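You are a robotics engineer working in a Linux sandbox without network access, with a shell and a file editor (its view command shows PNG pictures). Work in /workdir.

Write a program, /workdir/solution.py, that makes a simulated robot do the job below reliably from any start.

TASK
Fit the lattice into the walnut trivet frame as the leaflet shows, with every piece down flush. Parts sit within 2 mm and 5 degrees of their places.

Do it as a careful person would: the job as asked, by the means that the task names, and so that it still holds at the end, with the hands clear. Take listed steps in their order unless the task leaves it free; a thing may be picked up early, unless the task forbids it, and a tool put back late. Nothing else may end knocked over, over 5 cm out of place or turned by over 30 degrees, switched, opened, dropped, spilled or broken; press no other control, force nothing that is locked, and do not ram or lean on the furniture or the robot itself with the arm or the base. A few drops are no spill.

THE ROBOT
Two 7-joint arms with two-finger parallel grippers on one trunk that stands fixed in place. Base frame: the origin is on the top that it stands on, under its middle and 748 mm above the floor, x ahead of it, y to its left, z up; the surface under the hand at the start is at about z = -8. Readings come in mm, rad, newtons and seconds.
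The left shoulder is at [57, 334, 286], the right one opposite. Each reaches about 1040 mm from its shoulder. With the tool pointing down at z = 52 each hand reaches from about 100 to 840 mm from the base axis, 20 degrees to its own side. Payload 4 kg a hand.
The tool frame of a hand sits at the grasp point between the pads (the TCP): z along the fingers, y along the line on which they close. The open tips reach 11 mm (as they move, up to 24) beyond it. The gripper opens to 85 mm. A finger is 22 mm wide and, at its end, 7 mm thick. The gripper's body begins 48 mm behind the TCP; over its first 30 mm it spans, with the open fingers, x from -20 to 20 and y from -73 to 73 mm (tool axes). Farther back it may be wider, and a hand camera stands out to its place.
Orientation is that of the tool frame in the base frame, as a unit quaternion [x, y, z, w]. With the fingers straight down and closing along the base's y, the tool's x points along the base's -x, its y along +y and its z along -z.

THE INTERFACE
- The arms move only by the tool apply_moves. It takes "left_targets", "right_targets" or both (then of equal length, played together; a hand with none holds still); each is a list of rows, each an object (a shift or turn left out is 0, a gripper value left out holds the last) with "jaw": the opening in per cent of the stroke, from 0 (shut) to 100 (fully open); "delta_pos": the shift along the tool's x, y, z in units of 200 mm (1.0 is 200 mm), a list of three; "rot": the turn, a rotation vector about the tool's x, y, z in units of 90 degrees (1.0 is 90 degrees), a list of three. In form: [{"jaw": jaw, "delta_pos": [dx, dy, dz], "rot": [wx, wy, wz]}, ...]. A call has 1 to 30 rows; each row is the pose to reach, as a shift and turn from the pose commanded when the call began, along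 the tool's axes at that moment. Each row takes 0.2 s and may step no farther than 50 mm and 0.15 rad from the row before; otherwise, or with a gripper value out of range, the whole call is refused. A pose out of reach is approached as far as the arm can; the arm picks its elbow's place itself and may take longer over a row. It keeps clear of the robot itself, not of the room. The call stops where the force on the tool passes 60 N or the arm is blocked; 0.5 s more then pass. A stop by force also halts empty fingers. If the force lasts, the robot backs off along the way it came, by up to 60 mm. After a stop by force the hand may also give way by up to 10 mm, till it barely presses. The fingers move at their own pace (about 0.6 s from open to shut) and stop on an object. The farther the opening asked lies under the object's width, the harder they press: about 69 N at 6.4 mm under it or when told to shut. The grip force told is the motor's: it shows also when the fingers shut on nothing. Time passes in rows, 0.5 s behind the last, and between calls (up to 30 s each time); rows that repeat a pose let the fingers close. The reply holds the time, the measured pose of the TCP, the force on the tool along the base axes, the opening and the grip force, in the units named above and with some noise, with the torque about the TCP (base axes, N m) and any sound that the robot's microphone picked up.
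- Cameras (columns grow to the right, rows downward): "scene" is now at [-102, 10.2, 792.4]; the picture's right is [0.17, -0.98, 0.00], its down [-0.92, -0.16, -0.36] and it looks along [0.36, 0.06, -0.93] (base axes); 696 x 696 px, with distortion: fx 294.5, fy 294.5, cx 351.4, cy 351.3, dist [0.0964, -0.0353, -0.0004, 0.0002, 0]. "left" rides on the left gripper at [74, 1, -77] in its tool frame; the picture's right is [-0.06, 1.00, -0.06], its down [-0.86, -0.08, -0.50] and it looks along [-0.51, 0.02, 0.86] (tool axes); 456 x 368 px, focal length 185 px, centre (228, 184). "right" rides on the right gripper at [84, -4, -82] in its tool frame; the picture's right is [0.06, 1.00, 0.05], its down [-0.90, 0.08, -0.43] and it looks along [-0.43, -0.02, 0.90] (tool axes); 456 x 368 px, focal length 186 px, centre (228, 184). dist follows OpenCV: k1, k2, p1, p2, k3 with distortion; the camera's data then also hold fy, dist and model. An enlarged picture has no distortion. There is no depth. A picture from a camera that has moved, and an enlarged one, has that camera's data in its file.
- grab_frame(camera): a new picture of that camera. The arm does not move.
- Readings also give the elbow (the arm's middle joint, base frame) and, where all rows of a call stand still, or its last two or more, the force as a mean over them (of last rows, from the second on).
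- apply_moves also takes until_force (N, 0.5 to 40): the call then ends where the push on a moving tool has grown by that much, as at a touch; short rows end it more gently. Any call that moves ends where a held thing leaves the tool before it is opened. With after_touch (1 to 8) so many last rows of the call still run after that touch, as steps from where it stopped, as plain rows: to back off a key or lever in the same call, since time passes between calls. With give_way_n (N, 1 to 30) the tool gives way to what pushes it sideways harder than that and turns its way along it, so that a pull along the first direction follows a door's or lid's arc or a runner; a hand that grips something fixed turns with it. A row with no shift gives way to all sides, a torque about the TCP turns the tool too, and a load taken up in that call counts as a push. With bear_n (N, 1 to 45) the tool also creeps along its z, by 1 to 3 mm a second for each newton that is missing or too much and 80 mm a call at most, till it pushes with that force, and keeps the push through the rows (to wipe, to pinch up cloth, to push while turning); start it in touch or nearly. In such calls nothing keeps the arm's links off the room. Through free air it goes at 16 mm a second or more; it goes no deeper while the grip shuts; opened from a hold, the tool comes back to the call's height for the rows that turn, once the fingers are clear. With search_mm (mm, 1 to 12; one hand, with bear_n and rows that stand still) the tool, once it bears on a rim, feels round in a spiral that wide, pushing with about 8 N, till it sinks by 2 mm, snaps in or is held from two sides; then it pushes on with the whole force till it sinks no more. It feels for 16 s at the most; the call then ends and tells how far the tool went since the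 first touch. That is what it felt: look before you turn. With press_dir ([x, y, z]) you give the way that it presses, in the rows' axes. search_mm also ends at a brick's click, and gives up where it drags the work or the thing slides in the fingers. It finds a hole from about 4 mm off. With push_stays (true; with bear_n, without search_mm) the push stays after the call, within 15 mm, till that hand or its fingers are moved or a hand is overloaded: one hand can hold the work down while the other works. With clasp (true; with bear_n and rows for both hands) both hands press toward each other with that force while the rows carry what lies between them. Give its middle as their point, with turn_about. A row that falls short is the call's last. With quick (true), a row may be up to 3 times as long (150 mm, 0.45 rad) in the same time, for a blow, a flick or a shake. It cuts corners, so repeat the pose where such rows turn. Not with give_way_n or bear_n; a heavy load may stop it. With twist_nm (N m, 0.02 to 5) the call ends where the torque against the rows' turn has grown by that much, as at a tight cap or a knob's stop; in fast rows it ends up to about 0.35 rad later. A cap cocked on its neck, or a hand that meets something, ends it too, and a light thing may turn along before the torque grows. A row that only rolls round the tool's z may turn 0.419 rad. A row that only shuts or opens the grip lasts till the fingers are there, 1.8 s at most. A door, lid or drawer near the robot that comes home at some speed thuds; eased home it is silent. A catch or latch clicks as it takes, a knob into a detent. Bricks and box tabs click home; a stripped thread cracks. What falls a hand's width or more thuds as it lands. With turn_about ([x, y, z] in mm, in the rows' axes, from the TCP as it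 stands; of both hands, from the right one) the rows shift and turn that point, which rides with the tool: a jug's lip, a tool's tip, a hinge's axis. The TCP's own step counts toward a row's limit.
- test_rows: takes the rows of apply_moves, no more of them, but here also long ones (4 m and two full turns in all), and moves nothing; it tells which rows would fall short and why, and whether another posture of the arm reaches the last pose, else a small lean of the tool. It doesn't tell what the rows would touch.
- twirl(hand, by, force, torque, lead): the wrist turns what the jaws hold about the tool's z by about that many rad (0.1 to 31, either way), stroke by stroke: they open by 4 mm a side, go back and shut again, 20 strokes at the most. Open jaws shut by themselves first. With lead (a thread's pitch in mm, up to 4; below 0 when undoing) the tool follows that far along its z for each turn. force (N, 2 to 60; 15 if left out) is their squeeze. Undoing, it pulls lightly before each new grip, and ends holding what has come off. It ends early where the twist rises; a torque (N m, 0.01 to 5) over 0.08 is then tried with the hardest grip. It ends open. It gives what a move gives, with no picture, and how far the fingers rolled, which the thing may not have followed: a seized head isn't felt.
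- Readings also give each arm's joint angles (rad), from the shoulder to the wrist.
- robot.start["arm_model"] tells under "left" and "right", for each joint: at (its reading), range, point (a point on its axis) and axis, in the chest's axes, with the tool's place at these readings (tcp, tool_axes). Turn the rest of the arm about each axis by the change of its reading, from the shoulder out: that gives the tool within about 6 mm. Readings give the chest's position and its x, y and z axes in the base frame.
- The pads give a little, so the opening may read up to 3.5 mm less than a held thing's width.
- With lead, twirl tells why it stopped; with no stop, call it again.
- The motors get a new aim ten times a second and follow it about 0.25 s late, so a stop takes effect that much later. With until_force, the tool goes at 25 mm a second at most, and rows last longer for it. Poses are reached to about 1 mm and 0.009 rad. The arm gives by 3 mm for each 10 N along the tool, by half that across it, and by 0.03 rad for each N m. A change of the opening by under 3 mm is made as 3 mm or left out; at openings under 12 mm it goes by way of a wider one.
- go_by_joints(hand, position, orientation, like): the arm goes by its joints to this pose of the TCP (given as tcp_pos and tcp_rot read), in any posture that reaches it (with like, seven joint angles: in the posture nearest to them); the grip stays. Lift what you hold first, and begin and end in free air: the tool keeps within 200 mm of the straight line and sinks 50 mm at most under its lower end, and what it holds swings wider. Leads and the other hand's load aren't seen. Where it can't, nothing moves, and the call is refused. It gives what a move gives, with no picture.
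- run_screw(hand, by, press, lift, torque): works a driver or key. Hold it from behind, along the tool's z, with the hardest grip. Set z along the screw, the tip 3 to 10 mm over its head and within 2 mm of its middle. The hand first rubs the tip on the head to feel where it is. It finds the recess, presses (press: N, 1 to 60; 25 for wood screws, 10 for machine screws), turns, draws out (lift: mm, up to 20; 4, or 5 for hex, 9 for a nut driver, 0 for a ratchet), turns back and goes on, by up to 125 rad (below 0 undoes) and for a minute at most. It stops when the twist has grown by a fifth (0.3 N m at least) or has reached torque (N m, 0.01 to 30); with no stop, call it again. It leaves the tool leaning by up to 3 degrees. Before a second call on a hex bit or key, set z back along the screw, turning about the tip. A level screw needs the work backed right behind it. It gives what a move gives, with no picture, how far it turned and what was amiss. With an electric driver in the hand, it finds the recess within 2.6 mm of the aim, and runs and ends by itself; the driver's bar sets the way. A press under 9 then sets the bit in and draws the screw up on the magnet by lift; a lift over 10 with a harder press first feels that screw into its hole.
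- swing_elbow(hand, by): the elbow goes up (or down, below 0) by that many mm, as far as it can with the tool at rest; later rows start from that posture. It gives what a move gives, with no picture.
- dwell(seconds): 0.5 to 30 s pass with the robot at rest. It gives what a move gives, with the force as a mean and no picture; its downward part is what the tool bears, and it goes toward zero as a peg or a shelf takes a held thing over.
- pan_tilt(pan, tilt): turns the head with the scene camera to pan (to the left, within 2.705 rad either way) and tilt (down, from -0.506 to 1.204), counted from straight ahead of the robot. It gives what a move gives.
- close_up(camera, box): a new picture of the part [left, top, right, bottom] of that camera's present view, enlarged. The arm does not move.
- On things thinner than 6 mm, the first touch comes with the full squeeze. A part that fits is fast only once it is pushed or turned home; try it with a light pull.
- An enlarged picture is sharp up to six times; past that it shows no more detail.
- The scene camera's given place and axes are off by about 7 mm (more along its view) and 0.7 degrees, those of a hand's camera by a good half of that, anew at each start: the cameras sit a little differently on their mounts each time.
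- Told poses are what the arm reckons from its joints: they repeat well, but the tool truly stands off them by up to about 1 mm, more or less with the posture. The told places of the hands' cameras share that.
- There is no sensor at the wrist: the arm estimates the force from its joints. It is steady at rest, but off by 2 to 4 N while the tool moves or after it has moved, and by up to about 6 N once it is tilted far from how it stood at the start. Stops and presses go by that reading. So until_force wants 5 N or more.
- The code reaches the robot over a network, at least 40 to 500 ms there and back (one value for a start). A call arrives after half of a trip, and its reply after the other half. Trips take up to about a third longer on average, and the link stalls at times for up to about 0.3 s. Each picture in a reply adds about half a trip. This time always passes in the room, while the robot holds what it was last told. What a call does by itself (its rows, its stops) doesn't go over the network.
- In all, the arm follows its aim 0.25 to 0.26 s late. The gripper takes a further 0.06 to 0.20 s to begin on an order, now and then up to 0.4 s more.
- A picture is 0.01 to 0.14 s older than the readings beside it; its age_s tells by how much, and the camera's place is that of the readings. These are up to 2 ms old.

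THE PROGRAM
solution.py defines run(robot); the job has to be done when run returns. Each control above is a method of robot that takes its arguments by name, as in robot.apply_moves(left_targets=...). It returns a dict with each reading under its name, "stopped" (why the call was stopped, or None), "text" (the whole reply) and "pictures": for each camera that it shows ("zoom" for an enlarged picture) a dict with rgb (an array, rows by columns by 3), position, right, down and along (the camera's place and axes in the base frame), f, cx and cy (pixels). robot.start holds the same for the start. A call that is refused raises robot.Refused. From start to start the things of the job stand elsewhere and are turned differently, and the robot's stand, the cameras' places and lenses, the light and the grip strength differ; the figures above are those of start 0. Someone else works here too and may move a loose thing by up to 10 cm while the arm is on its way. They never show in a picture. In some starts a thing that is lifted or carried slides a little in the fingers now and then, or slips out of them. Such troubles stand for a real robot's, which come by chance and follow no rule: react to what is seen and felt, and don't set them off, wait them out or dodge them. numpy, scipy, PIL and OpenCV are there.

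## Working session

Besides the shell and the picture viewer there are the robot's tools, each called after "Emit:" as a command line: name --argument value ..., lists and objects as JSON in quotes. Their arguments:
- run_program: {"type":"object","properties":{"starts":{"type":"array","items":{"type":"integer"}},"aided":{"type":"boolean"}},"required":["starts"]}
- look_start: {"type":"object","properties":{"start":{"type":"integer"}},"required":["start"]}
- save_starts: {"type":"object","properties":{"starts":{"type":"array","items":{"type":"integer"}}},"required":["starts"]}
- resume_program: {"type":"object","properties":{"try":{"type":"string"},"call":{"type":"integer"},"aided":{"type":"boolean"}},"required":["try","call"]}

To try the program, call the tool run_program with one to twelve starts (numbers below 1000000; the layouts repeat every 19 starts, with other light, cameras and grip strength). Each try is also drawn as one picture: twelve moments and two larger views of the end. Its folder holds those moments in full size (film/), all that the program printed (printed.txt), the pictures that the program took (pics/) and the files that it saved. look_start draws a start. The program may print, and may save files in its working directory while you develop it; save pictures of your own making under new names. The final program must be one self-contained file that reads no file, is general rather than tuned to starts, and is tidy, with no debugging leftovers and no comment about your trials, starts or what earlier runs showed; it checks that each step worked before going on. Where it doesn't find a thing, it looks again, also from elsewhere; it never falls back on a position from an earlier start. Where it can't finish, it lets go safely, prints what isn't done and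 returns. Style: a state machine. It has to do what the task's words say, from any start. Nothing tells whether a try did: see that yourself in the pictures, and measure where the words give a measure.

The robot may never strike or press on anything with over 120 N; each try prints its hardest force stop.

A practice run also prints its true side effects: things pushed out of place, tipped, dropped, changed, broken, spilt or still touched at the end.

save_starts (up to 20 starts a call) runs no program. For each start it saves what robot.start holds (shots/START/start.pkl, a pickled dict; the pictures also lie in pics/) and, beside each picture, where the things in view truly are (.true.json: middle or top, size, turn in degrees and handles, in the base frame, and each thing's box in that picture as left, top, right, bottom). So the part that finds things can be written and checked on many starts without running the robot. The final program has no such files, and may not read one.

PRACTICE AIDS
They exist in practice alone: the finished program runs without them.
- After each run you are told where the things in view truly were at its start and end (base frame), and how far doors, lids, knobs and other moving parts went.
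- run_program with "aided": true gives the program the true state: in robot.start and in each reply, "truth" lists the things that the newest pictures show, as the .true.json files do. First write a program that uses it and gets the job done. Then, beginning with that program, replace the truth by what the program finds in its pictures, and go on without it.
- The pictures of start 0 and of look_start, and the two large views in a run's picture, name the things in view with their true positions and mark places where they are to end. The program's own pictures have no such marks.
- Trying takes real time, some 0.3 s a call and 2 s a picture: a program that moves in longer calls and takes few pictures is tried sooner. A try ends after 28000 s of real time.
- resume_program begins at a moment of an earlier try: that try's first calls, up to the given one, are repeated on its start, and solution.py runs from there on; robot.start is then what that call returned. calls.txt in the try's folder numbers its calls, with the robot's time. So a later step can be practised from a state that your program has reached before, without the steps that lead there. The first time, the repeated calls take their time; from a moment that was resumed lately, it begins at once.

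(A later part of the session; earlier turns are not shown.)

View /workdir/runs/002_start0/film.png

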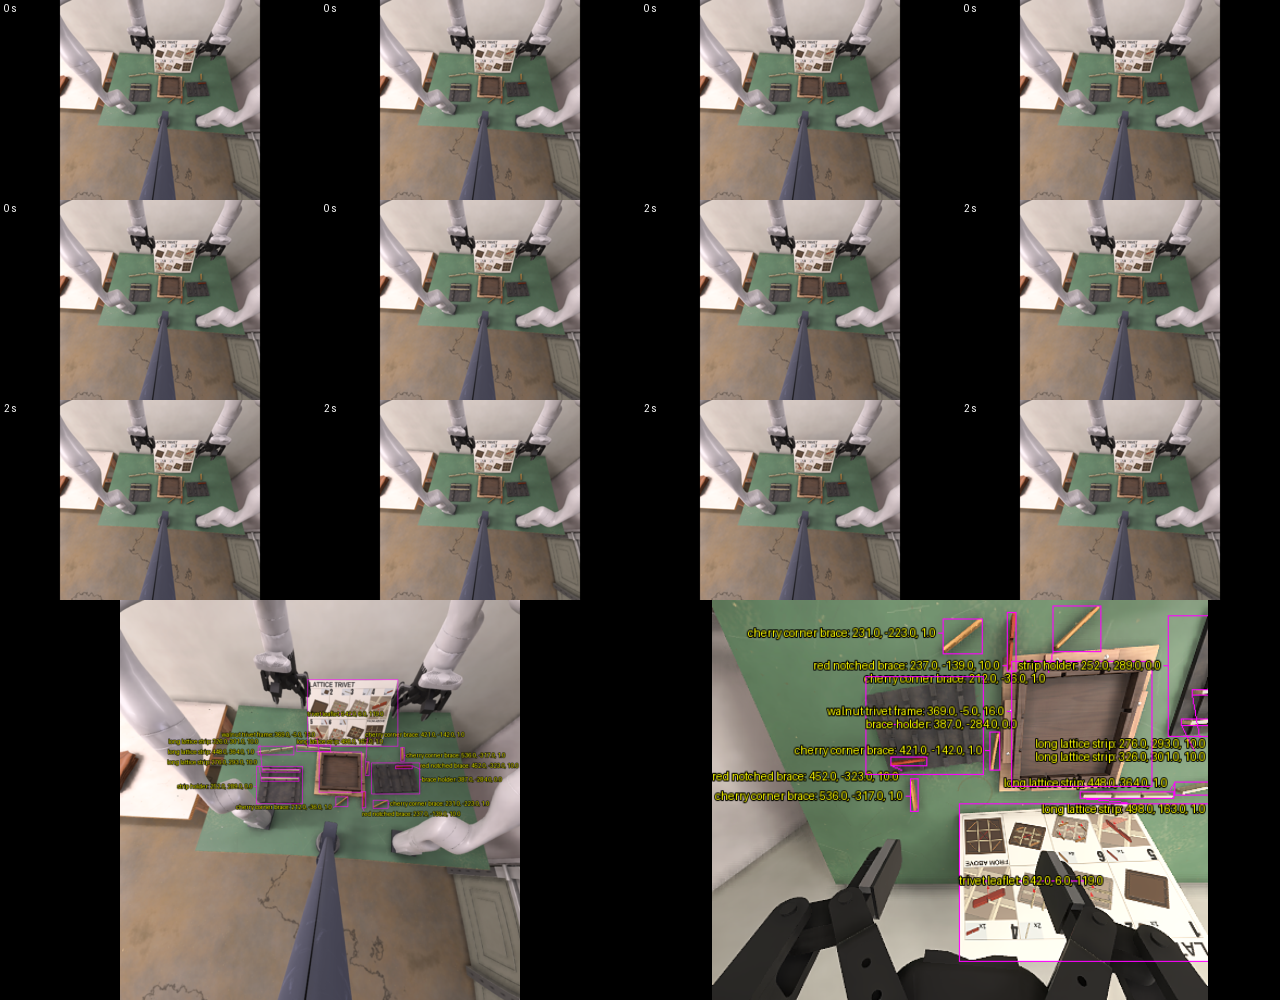

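View /workdir/runs/002_start0/pics/001_zoom.png

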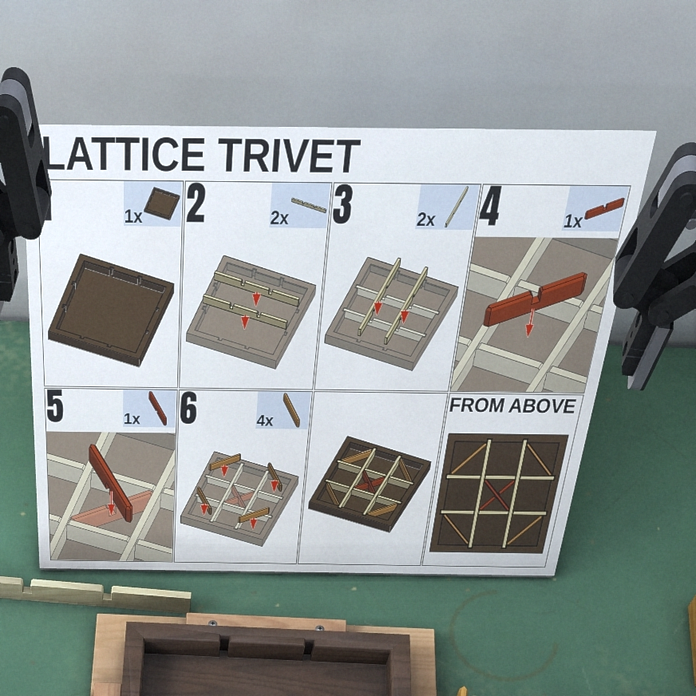

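View /workdir/runs/002_start0/pics/006_zoom.png

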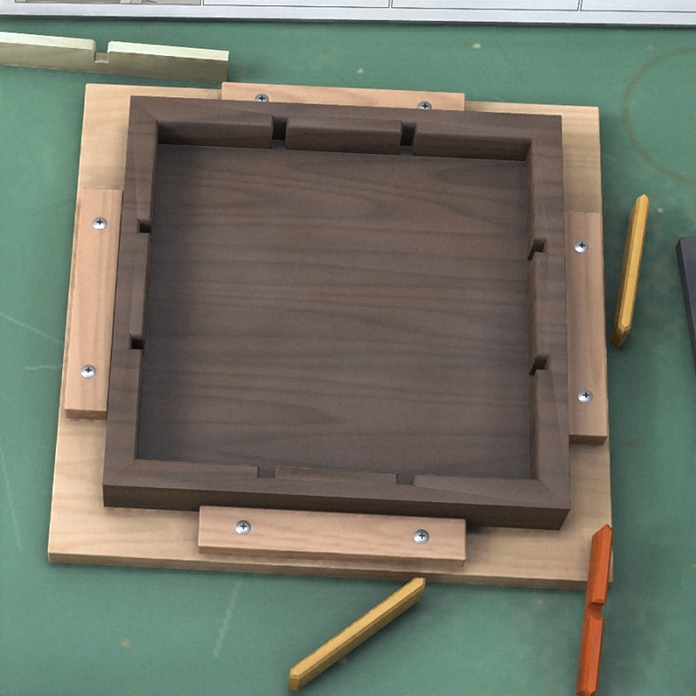

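View /workdir/runs/002_start0/pics/007_zoom.png

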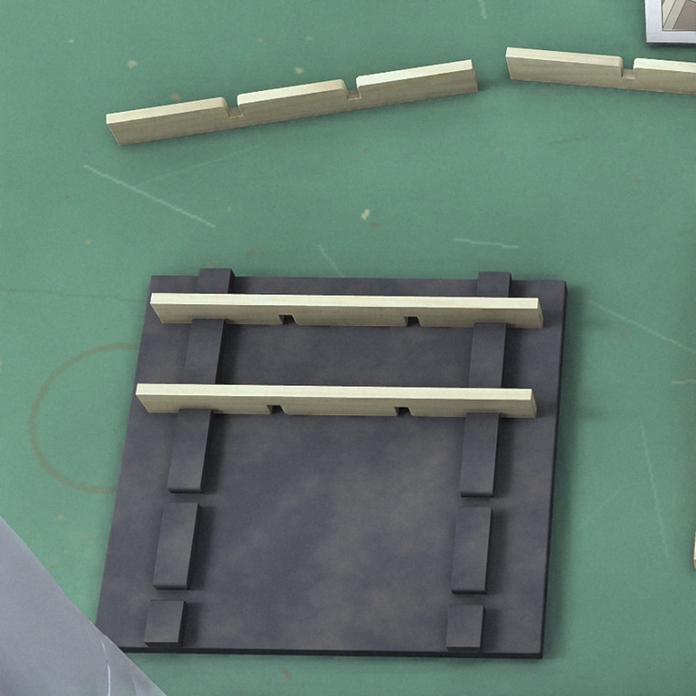

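View /workdir/runs/002_start0/pics/008_zoom.png

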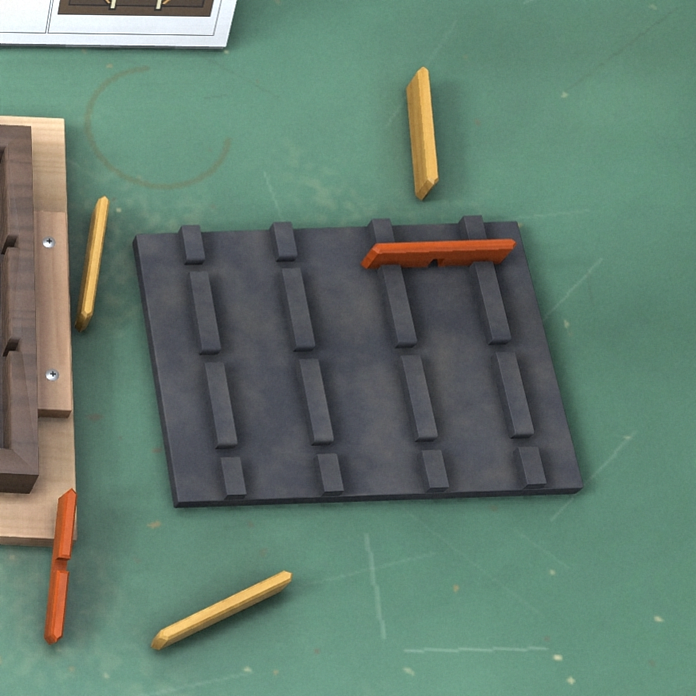

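```bash
cd /workdir && python3 -c "
from PIL import Image
ims=[Image.open(f'runs/002_start0/pics/00{i}_zoom.png') for i in (2,3,4,5)]
W=Image.new('RGB',(1392,1392))
for i,im in enumerate(ims): W.paste(im,((i%2)*696,(i//2)*696))
W.save('pics/leaf0.png')
W=Image.new('RGB',(1500,1200))
for i in range(9):
    im=Image.open(f'shots/{i}/pics/000_scene.png').crop((150,100,600,460)).resize((500,400),Image.LANCZOS)
    W.paste(im,((i%3)*500,(i//3)*400))
W.save('pics/starts.png')
import json
for i in range(9):
    print(i, open(f'shots/{i}/pics/000_scene.json').read())
    for t in json.load(open(f'shots/{i}/pics/000_scene.true.json'))['things']:
        print('  ',t['name'],t['centre'],t['size'],t['yaw'],t['tilt'],t['foot_top_z'])
"
```

```text
0 {"position": [-102.0, 10.2, 792.4], "right": [0.1739, -0.9848, 0.0], "down": [-0.9178, -0.1621, -0.3624], "along": [0.3568, 0.063, -0.932], "f": 294.5, "cx": 351.4, "cy": 351.3, "fy": 294.5, "dist": [0.0964, -0.0353, -0.0004, 0.0002, 0], "model": "radial", "age_s": 0.035}
   long lattice strip [498.0, 163.0, 1.0] [191.0, 6.0, 19.0] 94.0 0 [-8.0, 11.0]
   long lattice strip [448.0, 364.0, 1.0] [191.0, 6.0, 19.0] 110.0 0 [-8.0, 11.0]
   long lattice strip [276.0, 293.0, 10.0] [191.0, 6.0, 19.0] 99.0 180 [1.0, 20.0]
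   long lattice strip [326.0, 301.0, 10.0] [191.0, 6.0, 19.0] 99.0 180 [1.0, 20.0]
   cherry corner brace [212.0, -36.0, 1.0] [78.0, 6.0, 19.0] 137.0 0 [-8.0, 11.0]
   cherry corner brace [421.0, -142.0, 1.0] [78.0, 6.0, 19.0] -3.0 0 [-8.0, 11.0]
   cherry corner brace [231.0, -223.0, 1.0] [78.0, 6.0, 19.0] -54.0 0 [-8.0, 11.0]
   cherry corner brace [536.0, -317.0, 1.0] [78.0, 6.0, 19.0] -175.0 0 [-8.0, 11.0]
   red notched brace [237.0, -139.0, 10.0] [78.0, 6.0, 19.0] -178.0 13 [-9.0, 28.0]
   red notched brace [452.0, -323.0, 10.0] [78.0, 6.0, 19.0] 102.0 180 [1.0, 20.0]
   brace holder [387.0, -284.0, 0.0] [211.0, 161.0, 16.0] -78.0 0 [-8.0, 8.0]
   walnut trivet frame [369.0, -5.0, 16.0] [209.0, 209.0, 24.0] -83.0 0 [4.0, 28.0]
   strip holder [252.0, 289.0, 0.0] [211.0, 201.0, 16.0] -81.0 0 [-8.0, 8.0]
   trivet leaflet [642.0, 6.0, 119.0] [402.0, 184.0, 254.0] -81.0 0 [-8.0, 245.0]
1 {"position": [-101.2, 1.1, 792.4], "right": [0.0185, -0.9998, 0.0], "down": [-0.9319, -0.0172, -0.3624], "along": [0.3623, 0.0067, -0.932], "f": 281.3, "cx": 343.0, "cy": 350.1, "fy": 281.7, "dist": [0.0563, -0.0062, 0.0021, 0.0013, 0], "model": "radial", "age_s": 0.038}
   long lattice strip [176.0, 26.0, 6.0] [204.0, 6.0, 20.0] -70.0 0 [-5.0, 16.0]
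   long lattice strip [505.0, 283.0, 6.0] [204.0, 6.0, 20.0] 79.0 0 [-5.0, 16.0]
   long lattice strip [339.0, 316.0, 15.0] [204.0, 6.0, 20.0] 110.0 180 [5.0, 26.0]
   long lattice strip [390.0, 335.0, 15.0] [204.0, 6.0, 20.0] 110.0 180 [5.0, 26.0]
   cherry corner brace [192.0, -357.0, 6.0] [84.0, 6.0, 20.0] -144.0 0 [-5.0, 16.0]
   cherry corner brace [451.0, -219.0, 11.0] [84.0, 6.0, 20.0] -138.0 11 [-5.0, 27.0]
   cherry corner brace [120.0, -126.0, 6.0] [84.0, 6.0, 20.0] 116.0 0 [-5.0, 16.0]
   cherry corner brace [500.0, -355.0, 6.0] [84.0, 6.0, 20.0] -170.0 0 [-5.0, 16.0]
   red notched brace [192.0, -127.0, 6.0] [84.0, 6.0, 20.0] -89.0 0 [-5.0, 16.0]
   red notched brace [395.0, -356.0, 15.0] [84.0, 6.0, 20.0] 88.0 180 [5.0, 26.0]
   trivet leaflet [664.0, 21.0, 136.0] [445.0, 204.0, 281.0] -87.0 0 [-5.0, 276.0]
   brace holder [338.0, -298.0, 4.0] [226.0, 172.0, 17.0] -92.0 0 [-5.0, 13.0]
   walnut trivet frame [358.0, -15.0, 21.0] [223.0, 223.0, 26.0] -88.0 0 [8.0, 34.0]
2 {"position": [-97.5, 15.3, 796.6], "right": [0.236, -0.9717, 0.0], "down": [-0.8794, -0.2136, -0.4254], "along": [0.4134, 0.1004, -0.905], "f": 345.4, "cx": 347.2, "cy": 347.9, "fy": 345.5, "dist": [0.0606, -0.012, 0.0022, -0.0009, 0], "model": "radial", "age_s": 0.039}
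   long lattice strip [202.0, 387.0, 5.0] [178.0, 6.0, 18.0] 33.0 4 [-9.0, 19.0]
   long lattice strip [57.0, 155.0, 0.0] [178.0, 6.0, 18.0] -108.0 0 [-9.0, 9.0]
   long lattice strip [354.0, 324.0, 8.0] [178.0, 6.0, 18.0] 81.0 180 [-1.0, 17.0]
   long lattice strip [401.0, 317.0, 8.0] [178.0, 6.0, 18.0] 81.0 180 [-1.0, 17.0]
   cherry corner brace [126.0, 211.0, 0.0] [73.0, 6.0, 18.0] -100.0 0 [-9.0, 9.0]
   cherry corner brace [101.0, -195.0, 0.0] [73.0, 6.0, 18.0] -119.0 0 [-9.0, 9.0]
   cherry corner brace [339.0, -129.0, 5.0] [73.0, 6.0, 18.0] 28.0 10 [-10.0, 20.0]
   cherry corner brace [116.0, -21.0, 0.0] [73.0, 6.0, 18.0] -13.0 0 [-9.0, 9.0]
   red notched brace [342.0, -62.0, 0.0] [73.0, 6.0, 18.0] 170.0 0 [-9.0, 9.0]
   red notched brace [299.0, -242.0, 8.0] [73.0, 6.0, 18.0] 91.0 180 [-1.0, 17.0]
   trivet leaflet [534.0, -25.0, 114.0] [389.0, 179.0, 246.0] -103.0 0 [-9.0, 237.0]
   walnut trivet frame [277.0, 92.0, 13.0] [195.0, 195.0, 22.0] -93.0 0 [2.0, 25.0]
   brace holder [247.0, -194.0, -2.0] [197.0, 150.0, 15.0] -89.0 0 [-9.0, 6.0]
   strip holder [331.0, 328.0, -2.0] [197.0, 187.0, 15.0] -99.0 0 [-9.0, 6.0]
3 {"position": [-101.5, 6.1, 792.4], "right": [0.1029, -0.9947, 0.0], "down": [-0.9271, -0.0959, -0.3624], "along": [0.3604, 0.0373, -0.932], "f": 301.6, "cx": 339.9, "cy": 357.4, "fy": 302.2, "dist": [0.1, -0.0269, -0.0006, 0.0018, 0], "model": "radial", "age_s": 0.036}
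   long lattice strip [471.0, 367.0, 2.0] [194.0, 6.0, 19.0] 106.0 0 [-7.0, 12.0]
   long lattice strip [189.0, 156.0, -4.0] [194.0, 6.0, 19.0] 82.0 90 [-7.0, -1.0]
   long lattice strip [344.0, 340.0, 12.0] [194.0, 6.0, 19.0] 93.0 180 [2.0, 21.0]
   long lattice strip [395.0, 343.0, 12.0] [194.0, 6.0, 19.0] 93.0 180 [2.0, 21.0]
   cherry corner brace [239.0, -62.0, 15.0] [80.0, 6.0, 19.0] -165.0 0 [5.0, 24.0]
   cherry corner brace [492.0, -114.0, 2.0] [80.0, 6.0, 19.0] -138.0 0 [-7.0, 12.0]
   cherry corner brace [115.0, -170.0, 2.0] [80.0, 6.0, 19.0] 86.0 0 [-7.0, 12.0]
   cherry corner brace [236.0, -161.0, 2.0] [80.0, 6.0, 19.0] 159.0 0 [-7.0, 12.0]
   red notched brace [353.0, -128.0, 12.0] [80.0, 6.0, 19.0] -165.0 0 [2.0, 21.0]
   red notched brace [436.0, -226.0, 12.0] [80.0, 6.0, 19.0] 101.0 180 [2.0, 21.0]
   brace holder [371.0, -185.0, 1.0] [215.0, 164.0, 16.0] -79.0 0 [-7.0, 9.0]
   strip holder [318.0, 339.0, 1.0] [215.0, 205.0, 16.0] -87.0 0 [-7.0, 9.0]
   walnut trivet frame [354.0, 65.0, 17.0] [213.0, 213.0, 25.0] -87.0 0 [5.0, 30.0]
   trivet leaflet [644.0, 86.0, 128.0] [428.0, 196.0, 270.0] -89.0 0 [-7.0, 263.0]
4 {"position": [-101.3, -4.3, 792.4], "right": [-0.0726, -0.9974, 0.0], "down": [-0.9296, 0.0676, -0.3624], "along": [0.3614, -0.0263, -0.932], "f": 261.2, "cx": 362.8, "cy": 354.2, "fy": 261.4, "dist": [0.0503, 0.0017, 0.0009, 0.0007, 0], "model": "radial", "age_s": 0.129}
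   long lattice strip [215.0, 147.0, 3.0] [184.0, 6.0, 18.0] -95.0 0 [-6.0, 12.0]
   long lattice strip [333.0, 167.0, 12.0] [184.0, 6.0, 18.0] 91.0 0 [3.0, 21.0]
   long lattice strip [382.0, 168.0, 12.0] [184.0, 6.0, 18.0] 91.0 180 [3.0, 21.0]
   long lattice strip [430.0, 169.0, 12.0] [184.0, 6.0, 18.0] 91.0 180 [3.0, 21.0]
   cherry corner brace [174.0, -363.0, 3.0] [75.0, 6.0, 18.0] -100.0 0 [-6.0, 12.0]
   cherry corner brace [499.0, -161.0, 15.0] [75.0, 6.0, 18.0] 83.0 0 [6.0, 24.0]
   cherry corner brace [396.0, -249.0, 3.0] [75.0, 6.0, 18.0] 153.0 0 [-6.0, 12.0]
   cherry corner brace [270.0, -419.0, 3.0] [75.0, 6.0, 18.0] 107.0 0 [-6.0, 12.0]
   red notched brace [203.0, -168.0, 3.0] [75.0, 6.0, 18.0] 39.0 0 [-6.0, 12.0]
   red notched brace [463.0, -457.0, 12.0] [75.0, 6.0, 18.0] 98.0 180 [3.0, 21.0]
   trivet leaflet [653.0, 16.0, 131.0] [433.0, 199.0, 274.0] -77.0 0 [-6.0, 268.0]
   brace holder [404.0, -414.0, 2.0] [203.0, 155.0, 15.0] -82.0 0 [-6.0, 10.0]
   walnut trivet frame [374.0, -83.0, 17.0] [201.0, 201.0, 23.0] -86.0 0 [6.0, 29.0]
   strip holder [358.0, 167.0, 2.0] [203.0, 194.0, 15.0] -89.0 0 [-6.0, 10.0]
5 {"position": [-96.2, -1.6, 796.2], "right": [-0.025, -0.9997, 0.0], "down": [-0.9073, 0.0227, -0.4198], "along": [0.4197, -0.0105, -0.9076], "f": 287.9, "cx": 349.7, "cy": 341.3, "fy": 287.1, "dist": [0.0588, -0.0177, 0.0001, -0.0002, 0], "model": "radial", "age_s": 0.121}
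   long lattice strip [119.0, 148.0, 4.0] [196.0, 6.0, 20.0] -20.0 0 [-6.0, 14.0]
   long lattice strip [543.0, 173.0, 4.0] [196.0, 6.0, 20.0] 103.0 0 [-6.0, 14.0]
   long lattice strip [270.0, 274.0, 14.0] [196.0, 6.0, 20.0] 99.0 180 [4.0, 23.0]
   long lattice strip [321.0, 282.0, 14.0] [196.0, 6.0, 20.0] 99.0 180 [4.0, 23.0]
   cherry corner brace [248.0, -355.0, 13.0] [81.0, 6.0, 20.0] -162.0 14 [-6.0, 32.0]
   cherry corner brace [226.0, -57.0, 4.0] [81.0, 6.0, 20.0] -70.0 0 [-6.0, 14.0]
   cherry corner brace [327.0, -425.0, -2.0] [81.0, 6.0, 20.0] -163.0 90 [-6.0, 1.0]
   cherry corner brace [179.0, -127.0, -2.0] [81.0, 6.0, 20.0] 96.0 90 [-6.0, 1.0]
   red notched brace [513.0, -341.0, 4.0] [81.0, 6.0, 20.0] -38.0 0 [-6.0, 14.0]
   red notched brace [392.0, -350.0, 14.0] [81.0, 6.0, 20.0] 90.0 180 [4.0, 23.0]
   walnut trivet frame [375.0, -24.0, 19.0] [215.0, 215.0, 25.0] -90.0 0 [7.0, 32.0]
   brace holder [335.0, -296.0, 3.0] [217.0, 165.0, 17.0] -90.0 0 [-6.0, 11.0]
   strip holder [245.0, 270.0, 3.0] [217.0, 207.0, 17.0] -81.0 0 [-6.0, 11.0]
   trivet leaflet [677.0, -152.0, 125.0] [414.0, 190.0, 262.0] -92.0 0 [-6.0, 256.0]
6 {"position": [-91.6, 16.3, 801.9], "right": [0.2317, -0.9728, 0.0], "down": [-0.8452, -0.2013, -0.4952], "along": [0.4817, 0.1147, -0.8688], "f": 362.6, "cx": 343.9, "cy": 344.5, "fy": 363.1, "dist": [0.06, -0.0268, -0.0016, -0.0017, 0], "model": "radial", "age_s": 0.015}
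   long lattice strip [245.0, 378.0, 14.0] [204.0, 6.0, 20.0] 169.0 9 [-1.0, 30.0]
   long lattice strip [335.0, 549.0, 15.0] [204.0, 6.0, 20.0] -167.0 4 [-1.0, 30.0]
   long lattice strip [481.0, 410.0, 19.0] [204.0, 6.0, 20.0] 62.0 180 [9.0, 29.0]
   long lattice strip [529.0, 385.0, 19.0] [204.0, 6.0, 20.0] 62.0 180 [9.0, 29.0]
   cherry corner brace [217.0, 44.0, 2.0] [84.0, 6.0, 20.0] 94.0 90 [-1.0, 5.0]
   cherry corner brace [364.0, -303.0, 2.0] [84.0, 6.0, 20.0] -173.0 90 [-1.0, 5.0]
   cherry corner brace [524.0, -142.0, 2.0] [84.0, 6.0, 20.0] 147.0 90 [-1.0, 5.0]
   cherry corner brace [192.0, -109.0, 9.0] [84.0, 6.0, 20.0] 46.0 0 [-1.0, 19.0]
   red notched brace [548.0, 127.0, 2.0] [84.0, 6.0, 20.0] -113.0 90 [-1.0, 5.0]
   red notched brace [425.0, -181.0, 19.0] [84.0, 6.0, 20.0] 86.0 180 [9.0, 29.0]
   strip holder [458.0, 423.0, 8.0] [225.0, 214.0, 17.0] -118.0 0 [-1.0, 16.0]
   walnut trivet frame [382.0, 131.0, 25.0] [223.0, 223.0, 26.0] -94.0 0 [12.0, 38.0]
   brace holder [369.0, -122.0, 8.0] [225.0, 172.0, 17.0] -94.0 0 [-1.0, 16.0]
   trivet leaflet [696.0, 148.0, 132.0] [421.0, 193.0, 266.0] -93.0 0 [-1.0, 265.0]
7 {"position": [-103.5, 29.1, 796.0], "right": [0.4589, -0.8885, 0.0], "down": [-0.8077, -0.4172, -0.4165], "along": [0.3701, 0.1912, -0.9091], "f": 271.5, "cx": 359.7, "cy": 338.9, "fy": 271.1, "dist": [0.054, -0.0142, -0.0011, -0.0018, 0], "model": "radial", "age_s": 0.039}
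   long lattice strip [-1.0, 515.0, 3.0] [200.0, 6.0, 20.0] -65.0 0 [-7.0, 13.0]
   long lattice strip [399.0, 628.0, -4.0] [200.0, 6.0, 20.0] 88.0 90 [-7.0, -1.0]
   long lattice strip [300.0, 558.0, 12.0] [200.0, 6.0, 20.0] 95.0 180 [2.0, 22.0]
   long lattice strip [352.0, 563.0, 12.0] [200.0, 6.0, 20.0] 95.0 180 [2.0, 22.0]
   cherry corner brace [146.0, 43.0, 3.0] [82.0, 6.0, 20.0] 128.0 0 [-7.0, 13.0]
   cherry corner brace [501.0, -160.0, 3.0] [82.0, 6.0, 20.0] -105.0 0 [-7.0, 13.0]
   cherry corner brace [186.0, -45.0, 3.0] [82.0, 6.0, 20.0] 67.0 0 [-7.0, 13.0]
   cherry corner brace [63.0, -128.0, 3.0] [82.0, 6.0, 20.0] 47.0 0 [-7.0, 13.0]
   red notched brace [427.0, -105.0, 3.0] [82.0, 6.0, 20.0] 97.0 0 [-7.0, 13.0]
   red notched brace [357.0, -65.0, 12.0] [82.0, 6.0, 20.0] 98.0 180 [2.0, 22.0]
   brace holder [292.0, -19.0, 1.0] [222.0, 169.0, 17.0] -82.0 0 [-7.0, 10.0]
   walnut trivet frame [286.0, 243.0, 18.0] [219.0, 219.0, 25.0] -85.0 0 [6.0, 31.0]
   strip holder [273.0, 556.0, 1.0] [222.0, 211.0, 17.0] -85.0 0 [-7.0, 10.0]
   trivet leaflet [563.0, 304.0, 120.0] [403.0, 185.0, 255.0] -90.0 0 [-7.0, 247.0]
8 {"position": [-83.5, -9.9, 809.3], "right": [-0.1288, -0.9917, 0.0], "down": [-0.8084, 0.105, -0.5792], "along": [0.5743, -0.0746, -0.8152], "f": 279.2, "cx": 342.6, "cy": 339.9, "fy": 278.8, "dist": [0.0675, -0.0128, 0.0016, -0.0001, 0], "model": "radial", "age_s": 0.051}
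   long lattice strip [199.0, 254.0, 2.0] [178.0, 6.0, 18.0] 130.0 0 [-7.0, 11.0]
   long lattice strip [228.0, 164.0, 2.0] [178.0, 6.0, 18.0] 176.0 0 [-7.0, 11.0]
   long lattice strip [342.0, -198.0, 10.0] [178.0, 6.0, 18.0] 85.0 180 [1.0, 19.0]
   long lattice strip [388.0, -202.0, 10.0] [178.0, 6.0, 18.0] 85.0 180 [1.0, 19.0]
   cherry corner brace [426.0, -198.0, -4.0] [73.0, 6.0, 18.0] 94.0 90 [-7.0, -2.0]
   cherry corner brace [293.0, -367.0, 2.0] [73.0, 6.0, 18.0] 140.0 0 [-7.0, 11.0]
   cherry corner brace [497.0, -99.0, -4.0] [73.0, 6.0, 18.0] 100.0 90 [-7.0, -2.0]
   cherry corner brace [154.0, -230.0, 2.0] [73.0, 6.0, 18.0] -93.0 0 [-7.0, 11.0]
   red notched brace [496.0, -198.0, 2.0] [73.0, 6.0, 18.0] 161.0 0 [-7.0, 11.0]
   red notched brace [343.0, 350.0, 10.0] [73.0, 6.0, 18.0] -93.0 180 [1.0, 19.0]
   trivet leaflet [676.0, -27.0, 126.0] [420.0, 193.0, 265.0] -95.0 0 [-7.0, 258.0]
   strip holder [318.0, -197.0, 0.0] [196.0, 187.0, 15.0] -95.0 0 [-7.0, 8.0]
   walnut trivet frame [369.0, 18.0, 15.0] [194.0, 194.0, 22.0] -95.0 0 [4.0, 26.0]
   brace holder [392.0, 299.0, 0.0] [196.0, 150.0, 15.0] 87.0 0 [-7.0, 8.0]
```

View /workdir/pics/leaf0.png

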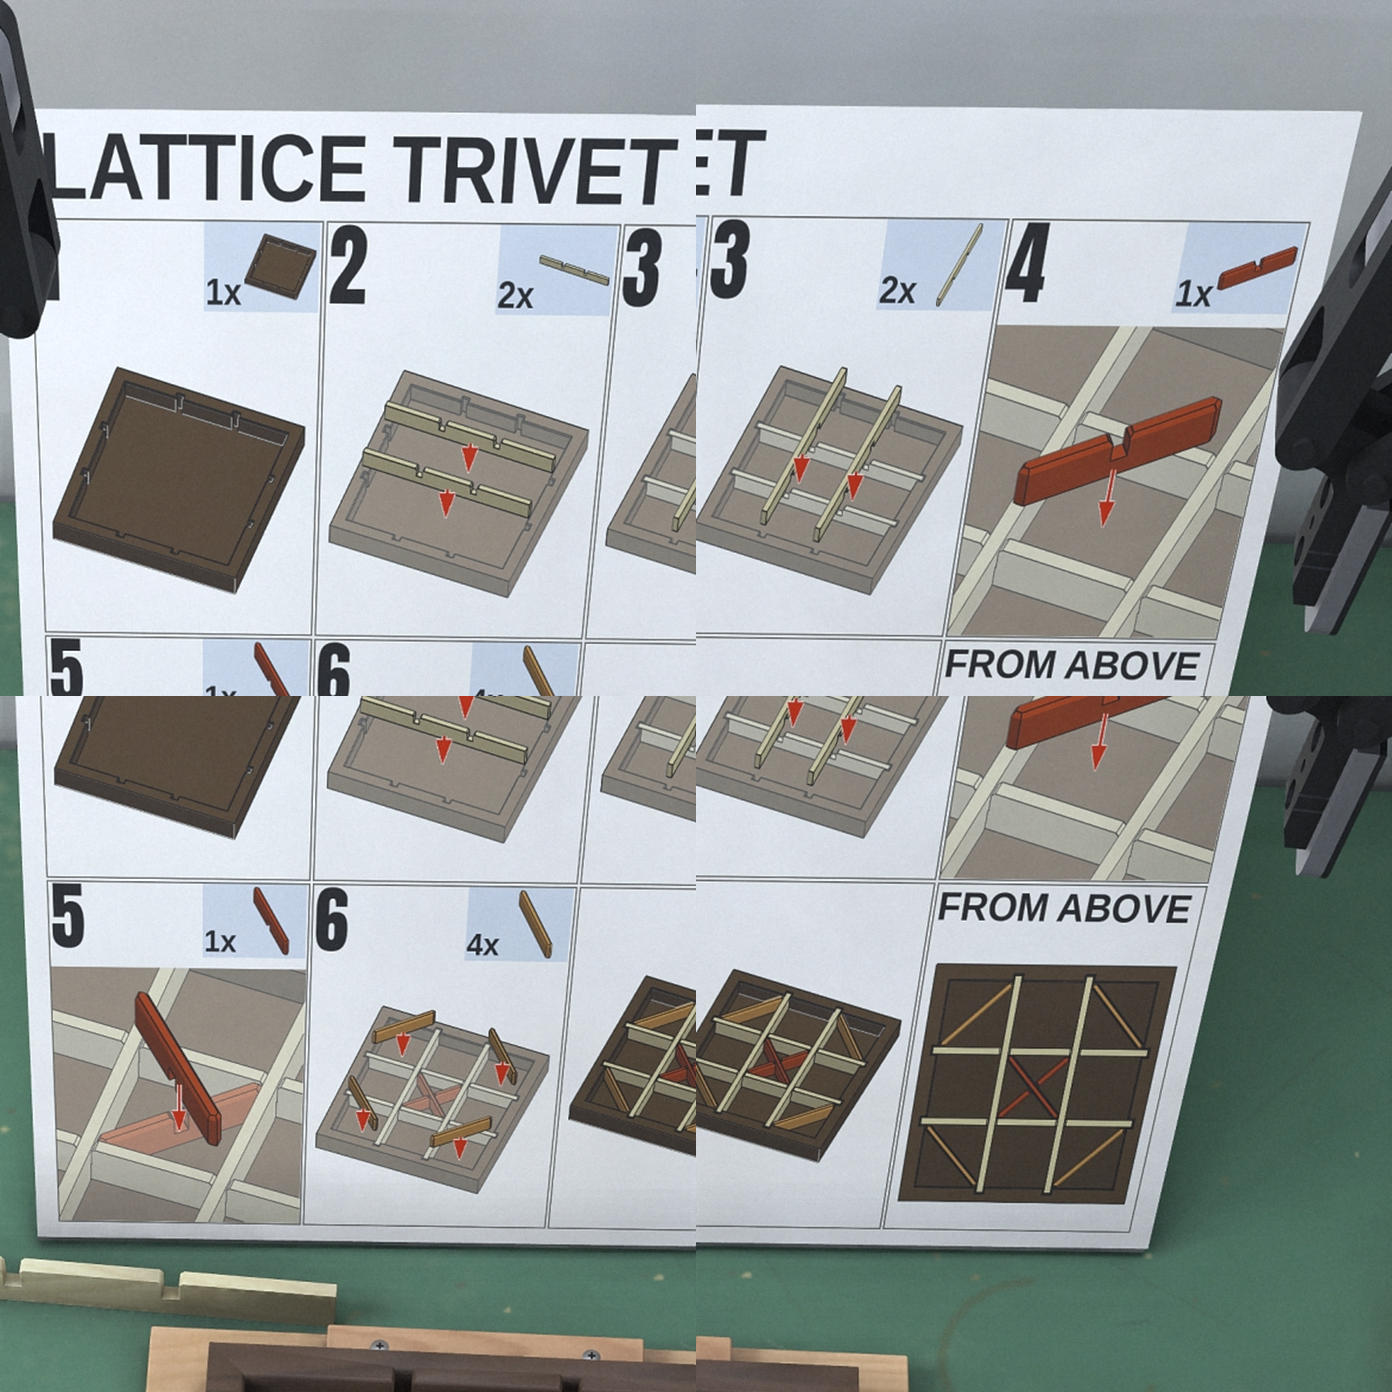

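View /workdir/pics/starts.png

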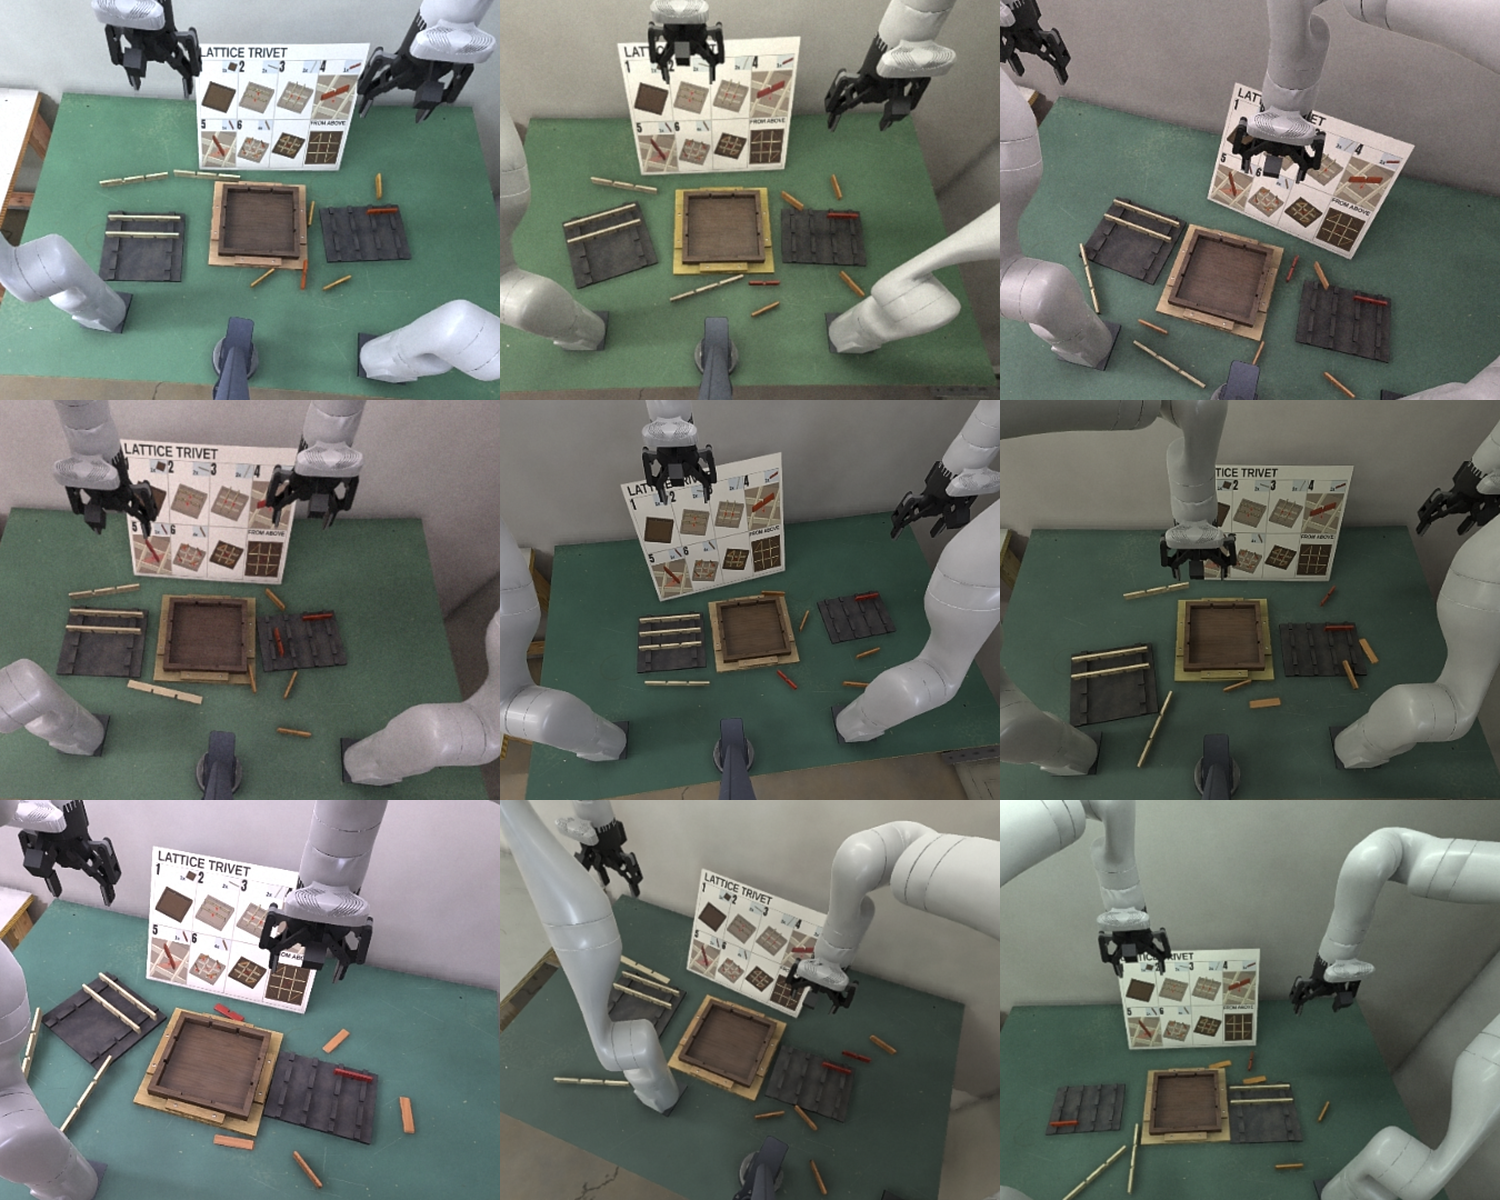

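Emit:
save_starts --starts '[19,22,25,38,44]'

```text
shots/19: start.pkl, pics/000_scene.true.json, pics/000_right.true.json, pics/000_left.true.json
shots/22: start.pkl, pics/000_scene.true.json, pics/000_right.true.json, pics/000_left.true.json
shots/25: start.pkl, pics/000_scene.true.json, pics/000_right.true.json, pics/000_left.true.json
shots/38: start.pkl, pics/000_scene.true.json, pics/000_right.true.json, pics/000_left.true.json
shots/44: start.pkl, pics/000_scene.true.json, pics/000_right.true.json, pics/000_left.true.json
```

```bash
cd /workdir && python3 -c "
import pickle,json
s=pickle.load(open('shots/0/start.pkl','rb'))
print(s['arm_model'])
for i in (19,22,25):
    print(i, open(f'shots/{i}/pics/000_scene.json').read())
    for t in json.load(open(f'shots/{i}/pics/000_scene.true.json'))['things'][:12]:
        print('  ',t['name'],t['centre'],t['size'],t['yaw'],t['tilt'],t['foot_top_z'])
for i in list(range(9))+[19]:
    s=pickle.load(open(f'shots/{i}/start.pkl','rb'))
    print(i,s['left_tcp_pos'],s['right_tcp_pos'],s['left_joint angles'],s['right_joint angles'],s['chest position'],s['head pan, tilt'],[ (k,v['rgb'].shape,v['f']) for k,v in s['pictures'].items()])
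"; pip list 2>/dev/null; which gcc g++ cc
```

```text
{'left': {'at': [-0.61296, 0.42481, -1.39103, 1.54252, 0.41801, 1.52263, 2.35707], 'range': [[-3.05433, 3.05433], [-2.19911, 2.19911], [-3.05433, 3.05433], [0.03491, 2.53073], [-3.05433, 3.05433], [-2.04204, 2.04204], [-3.05433, 3.05433]], 'point': [[60.0, 330.0, -128.3], [56.9, 334.4, 0.0], [124.2, 389.5, 191.7], [191.1, 435.2, 386.0], [334.7, 284.2, 378.6], [409.7, 209.5, 373.5], [409.6, 209.3, 206.1]], 'axis': [[0.0, 0.0, -1.0], [-0.5753, 0.8179, 0.0], [0.3371, 0.2371, 0.9111], [0.6303, 0.662, -0.4055], [0.7086, -0.704, -0.0479], [0.7048, 0.7094, 0.0], [0.0002, -0.0002, -1.0]], 'slides': [False, False, False, False, False, False, False], 'tcp': [409.6, 209.3, 64.0], 'tool_axes': [[-1.0, -0.0023, -0.0002], [-0.0023, 1.0, -0.0002], [0.0002, -0.0002, -1.0]]}, 'right': {'at': [-0.4496, 0.33929, -1.1226, 1.52367, 0.30613, 1.47027, 2.46057], 'range': [[-3.05433, 3.05433], [-2.19911, 2.19911], [-3.05433, 3.05433], [0.03491, 2.53073], [-3.05433, 3.05433], [-2.04204, 2.04204], [-3.05433, 3.05433]], 'point': [[60.0, -330.0, -128.3], [57.7, -334.8, 0.0], [118.0, -371.0, 198.4], [177.4, -396.6, 398.7], [334.8, -261.2, 379.9], [416.6, -194.7, 369.3], [416.6, -194.5, 201.9]], 'axis': [[0.0, 0.0, 1.0], [0.4347, 0.9006, 0.0], [-0.2998, 0.1447, -0.943], [-0.577, 0.7597, 0.3], [-0.7731, -0.6265, 0.0996], [-0.6296, 0.7769, 0.0001], [-0.0006, -0.0006, 1.0]], 'slides': [False, False, False, False, False, False, False], 'tcp': [416.6, -194.4, 59.8], 'tool_axes': [[-1.0, 0.0, -0.0006], [0.0, 1.0, 0.0006], [0.0006, 0.0006, -1.0]]}}
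19 {"position": [-94.1, 7.2, 798.3], "right": [0.1088, -0.9941, 0.0], "down": [-0.8888, -0.0972, -0.4478], "along": [0.4451, 0.0487, -0.8941], "f": 361.7, "cx": 359.4, "cy": 338.0, "fy": 361.0, "dist": [0.0385, -0.0058, 0.0005, -0.0009, 0], "model": "radial", "age_s": 0.038}
   long lattice strip [498.0, 164.0, 1.0] [191.0, 6.0, 19.0] 94.0 0 [-8.0, 11.0]
   long lattice strip [448.0, 364.0, 1.0] [191.0, 6.0, 19.0] 110.0 0 [-8.0, 11.0]
   long lattice strip [276.0, 293.0, 10.0] [191.0, 6.0, 19.0] 99.0 180 [1.0, 20.0]
   long lattice strip [326.0, 301.0, 10.0] [191.0, 6.0, 19.0] 99.0 180 [1.0, 20.0]
   cherry corner brace [212.0, -36.0, 1.0] [78.0, 6.0, 19.0] 137.0 0 [-8.0, 11.0]
   cherry corner brace [421.0, -142.0, 1.0] [78.0, 6.0, 19.0] -3.0 0 [-8.0, 11.0]
   cherry corner brace [231.0, -223.0, 1.0] [78.0, 6.0, 19.0] -54.0 0 [-8.0, 11.0]
   cherry corner brace [537.0, -317.0, 1.0] [78.0, 6.0, 19.0] -175.0 0 [-8.0, 11.0]
   red notched brace [237.0, -139.0, 10.0] [78.0, 6.0, 19.0] -178.0 13 [-9.0, 28.0]
   red notched brace [452.0, -323.0, 10.0] [78.0, 6.0, 19.0] 102.0 180 [1.0, 20.0]
   brace holder [388.0, -284.0, 0.0] [211.0, 161.0, 16.0] -78.0 0 [-8.0, 8.0]
   walnut trivet frame [369.0, -5.0, 16.0] [209.0, 209.0, 24.0] -83.0 0 [4.0, 28.0]
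22 {"position": [-91.7, 20.6, 802.8], "right": [0.2898, -0.9571, 0.0], "down": [-0.8248, -0.2498, -0.5072], "along": [0.4854, 0.147, -0.8618], "f": 287.7, "cx": 349.5, "cy": 350.8, "fy": 286.5, "dist": [0.0728, -0.0266, -0.0009, -0.0007, 0], "model": "radial", "age_s": 0.036}
   long lattice strip [471.0, 367.0, 2.0] [194.0, 6.0, 19.0] 106.0 0 [-7.0, 12.0]
   long lattice strip [188.0, 157.0, -4.0] [194.0, 6.0, 19.0] 82.0 90 [-7.0, -1.0]
   long lattice strip [344.0, 340.0, 12.0] [194.0, 6.0, 19.0] 93.0 180 [2.0, 21.0]
   long lattice strip [395.0, 343.0, 12.0] [194.0, 6.0, 19.0] 93.0 180 [2.0, 21.0]
   cherry corner brace [239.0, -62.0, 15.0] [80.0, 6.0, 19.0] -165.0 0 [5.0, 24.0]
   cherry corner brace [492.0, -114.0, 2.0] [80.0, 6.0, 19.0] -138.0 0 [-7.0, 12.0]
   cherry corner brace [115.0, -170.0, 2.0] [80.0, 6.0, 19.0] 86.0 0 [-7.0, 12.0]
   cherry corner brace [236.0, -160.0, 2.0] [80.0, 6.0, 19.0] 159.0 0 [-7.0, 12.0]
   red notched brace [353.0, -128.0, 12.0] [80.0, 6.0, 19.0] -165.0 0 [2.0, 21.0]
   red notched brace [436.0, -226.0, 12.0] [80.0, 6.0, 19.0] 101.0 180 [2.0, 21.0]
   brace holder [371.0, -185.0, 1.0] [215.0, 164.0, 16.0] -79.0 0 [-7.0, 9.0]
   strip holder [318.0, 339.0, 1.0] [215.0, 205.0, 16.0] -87.0 0 [-7.0, 9.0]
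25 {"position": [-92.9, 17.9, 801.0], "right": [0.258, -0.9662, 0.0], "down": [-0.8453, -0.2257, -0.4843], "along": [0.4679, 0.1249, -0.8749], "f": 309.6, "cx": 327.1, "cy": 346.5, "fy": 310.4, "dist": [0.0602, -0.0227, 0.0004, -0.0009, 0], "model": "radial", "age_s": 0.049}
   long lattice strip [245.0, 377.0, 14.0] [204.0, 6.0, 20.0] 169.0 9 [-1.0, 30.0]
   long lattice strip [335.0, 549.0, 15.0] [204.0, 6.0, 20.0] -167.0 4 [-1.0, 30.0]
   long lattice strip [481.0, 410.0, 19.0] [204.0, 6.0, 20.0] 62.0 180 [9.0, 29.0]
   long lattice strip [529.0, 385.0, 19.0] [204.0, 6.0, 20.0] 62.0 180 [9.0, 29.0]
   cherry corner brace [216.0, 39.0, 2.0] [84.0, 6.0, 20.0] 94.0 90 [-1.0, 5.0]
   cherry corner brace [363.0, -297.0, 2.0] [84.0, 6.0, 20.0] -173.0 90 [-1.0, 5.0]
   cherry corner brace [525.0, -141.0, 2.0] [84.0, 6.0, 20.0] 147.0 90 [-1.0, 5.0]
   cherry corner brace [192.0, -109.0, 9.0] [84.0, 6.0, 20.0] 46.0 0 [-1.0, 19.0]
   red notched brace [544.0, 128.0, 2.0] [84.0, 6.0, 20.0] -113.0 90 [-1.0, 5.0]
   red notched brace [425.0, -181.0, 19.0] [84.0, 6.0, 20.0] 86.0 180 [9.0, 29.0]
   brace holder [369.0, -122.0, 8.0] [225.0, 172.0, 17.0] -94.0 0 [-1.0, 16.0]
   walnut trivet frame [382.0, 131.0, 25.0] [223.0, 223.0, 26.0] -94.0 0 [12.0, 38.0]
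0 [409.5, 209.3, 349.8] [416.4, -194.4, 345.5] [-0.613, 0.424, -1.391, 1.543, 0.419, 1.522, 2.358] [-0.45, 0.339, -1.122, 1.524, 0.305, 1.47, 2.461] [-0.1, -0.1, 285.8] [0.175, 1.201] [('scene', (696, 696, 3), 294.5), ('right', (368, 456, 3), 185.9), ('left', (368, 456, 3), 185.4)]
1 [539.7, 61.9, 323.1] [380.1, -257.9, 350.1] [0.318, 0.628, -0.415, 0.974, 0.241, 1.581, 2.484] [2.135, -0.527, 1.311, 1.705, 0.506, 1.585, 2.286] [-0.0, 0.0, 285.7] [0.019, 1.201] [('scene', (696, 696, 3), 281.3), ('right', (368, 456, 3), 207.0), ('left', (368, 456, 3), 192.9)]
2 [514.4, 534.5, 263.5] [374.8, 29.6, 278.2] [-0.017, 0.534, 0.684, 1.381, -0.337, 1.344, -2.433] [0.841, 0.428, -0.01, 1.405, 0.005, 1.309, 2.29] [-0.0, -0.1, 285.8] [0.239, 1.131] [('scene', (696, 696, 3), 345.4), ('right', (368, 456, 3), 185.5), ('left', (368, 456, 3), 171.6)]
3 [399.2, 228.0, 302.5] [446.3, -111.0, 307.9] [-0.717, 0.553, -1.566, 1.71, 0.559, 1.449, 2.218] [0.136, 0.386, -0.557, 1.438, 0.204, 1.375, 2.442] [0.0, -0.1, 285.6] [0.103, 1.201] [('scene', (696, 696, 3), 301.6), ('right', (368, 456, 3), 209.2), ('left', (368, 456, 3), 207.9)]
4 [539.1, 69.9, 317.5] [449.9, -461.4, 261.6] [0.3, 0.616, -0.41, 1.012, 0.232, 1.553, 2.496] [0.311, 0.36, 0.88, 1.689, -0.293, 1.229, -2.505] [0.0, 0.1, 286.0] [-0.073, 1.201] [('scene', (696, 696, 3), 261.2), ('right', (368, 456, 3), 176.9), ('left', (368, 456, 3), 171.7)]
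5 [375.0, 27.1, 263.2] [504.2, -523.4, 246.6] [0.74, 0.346, -0.033, 1.58, 0.012, 1.216, 2.368] [0.023, 0.52, 0.702, 1.47, -0.342, 1.278, -2.429] [-0.0, 0.0, 285.8] [-0.024, 1.138] [('scene', (696, 696, 3), 287.9), ('right', (368, 456, 3), 205.9), ('left', (368, 456, 3), 178.7)]
6 [455.5, 371.1, 357.6] [375.9, -17.7, 353.1] [0.693, 0.293, 1.091, 1.492, -0.26, 1.513, -2.745] [0.78, 0.316, 0.005, 1.33, -0.002, 1.497, 2.367] [0.0, -0.2, 285.8] [0.234, 1.052] [('scene', (696, 696, 3), 362.6), ('right', (368, 456, 3), 208.9), ('left', (368, 456, 3), 173.6)]
7 [428.2, 635.4, 264.5] [369.7, 67.9, 224.8] [-0.635, 0.436, 0.091, 1.436, -0.04, 1.271, -2.412] [0.883, 0.529, -0.038, 1.417, 0.021, 1.197, 2.218] [-0.1, -0.1, 285.9] [0.476, 1.141] [('scene', (696, 696, 3), 271.5), ('right', (368, 456, 3), 173.1), ('left', (368, 456, 3), 187.3)]
8 [536.4, 85.3, 344.2] [438.6, -322.3, 271.6] [0.265, 0.593, -0.44, 0.972, 0.241, 1.621, 2.515] [-0.894, 0.712, -1.588, 1.719, 0.717, 1.466, 2.354] [0.1, 0.0, 285.8] [-0.129, 0.953] [('scene', (696, 696, 3), 279.2), ('right', (368, 456, 3), 170.8), ('left', (368, 456, 3), 177.0)]
19 [498.4, 216.6, 285.3] [430.7, -161.4, 260.0] [-0.33, 0.527, -0.949, 1.454, 0.431, 1.379, 2.505] [-0.11, 0.37, -0.735, 1.665, 0.262, 1.208, 2.457] [-0.0, 0.1, 285.7] [0.108, 1.107] [('scene', (696, 696, 3), 361.7), ('right', (368, 456, 3), 172.5), ('left', (368, 456, 3), 203.6)]which: no gcc in (/usr/local/sbin:/usr/local/bin:/usr/sbin:/usr/bin:/sbin:/bin)
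which: no g++ in (/usr/local/sbin:/usr/local/bin:/usr/sbin:/usr/bin:/sbin:/bin)
which: no cc in (/usr/local/sbin:/usr/local/bin:/usr/sbin:/usr/bin:/sbin:/bin)
```

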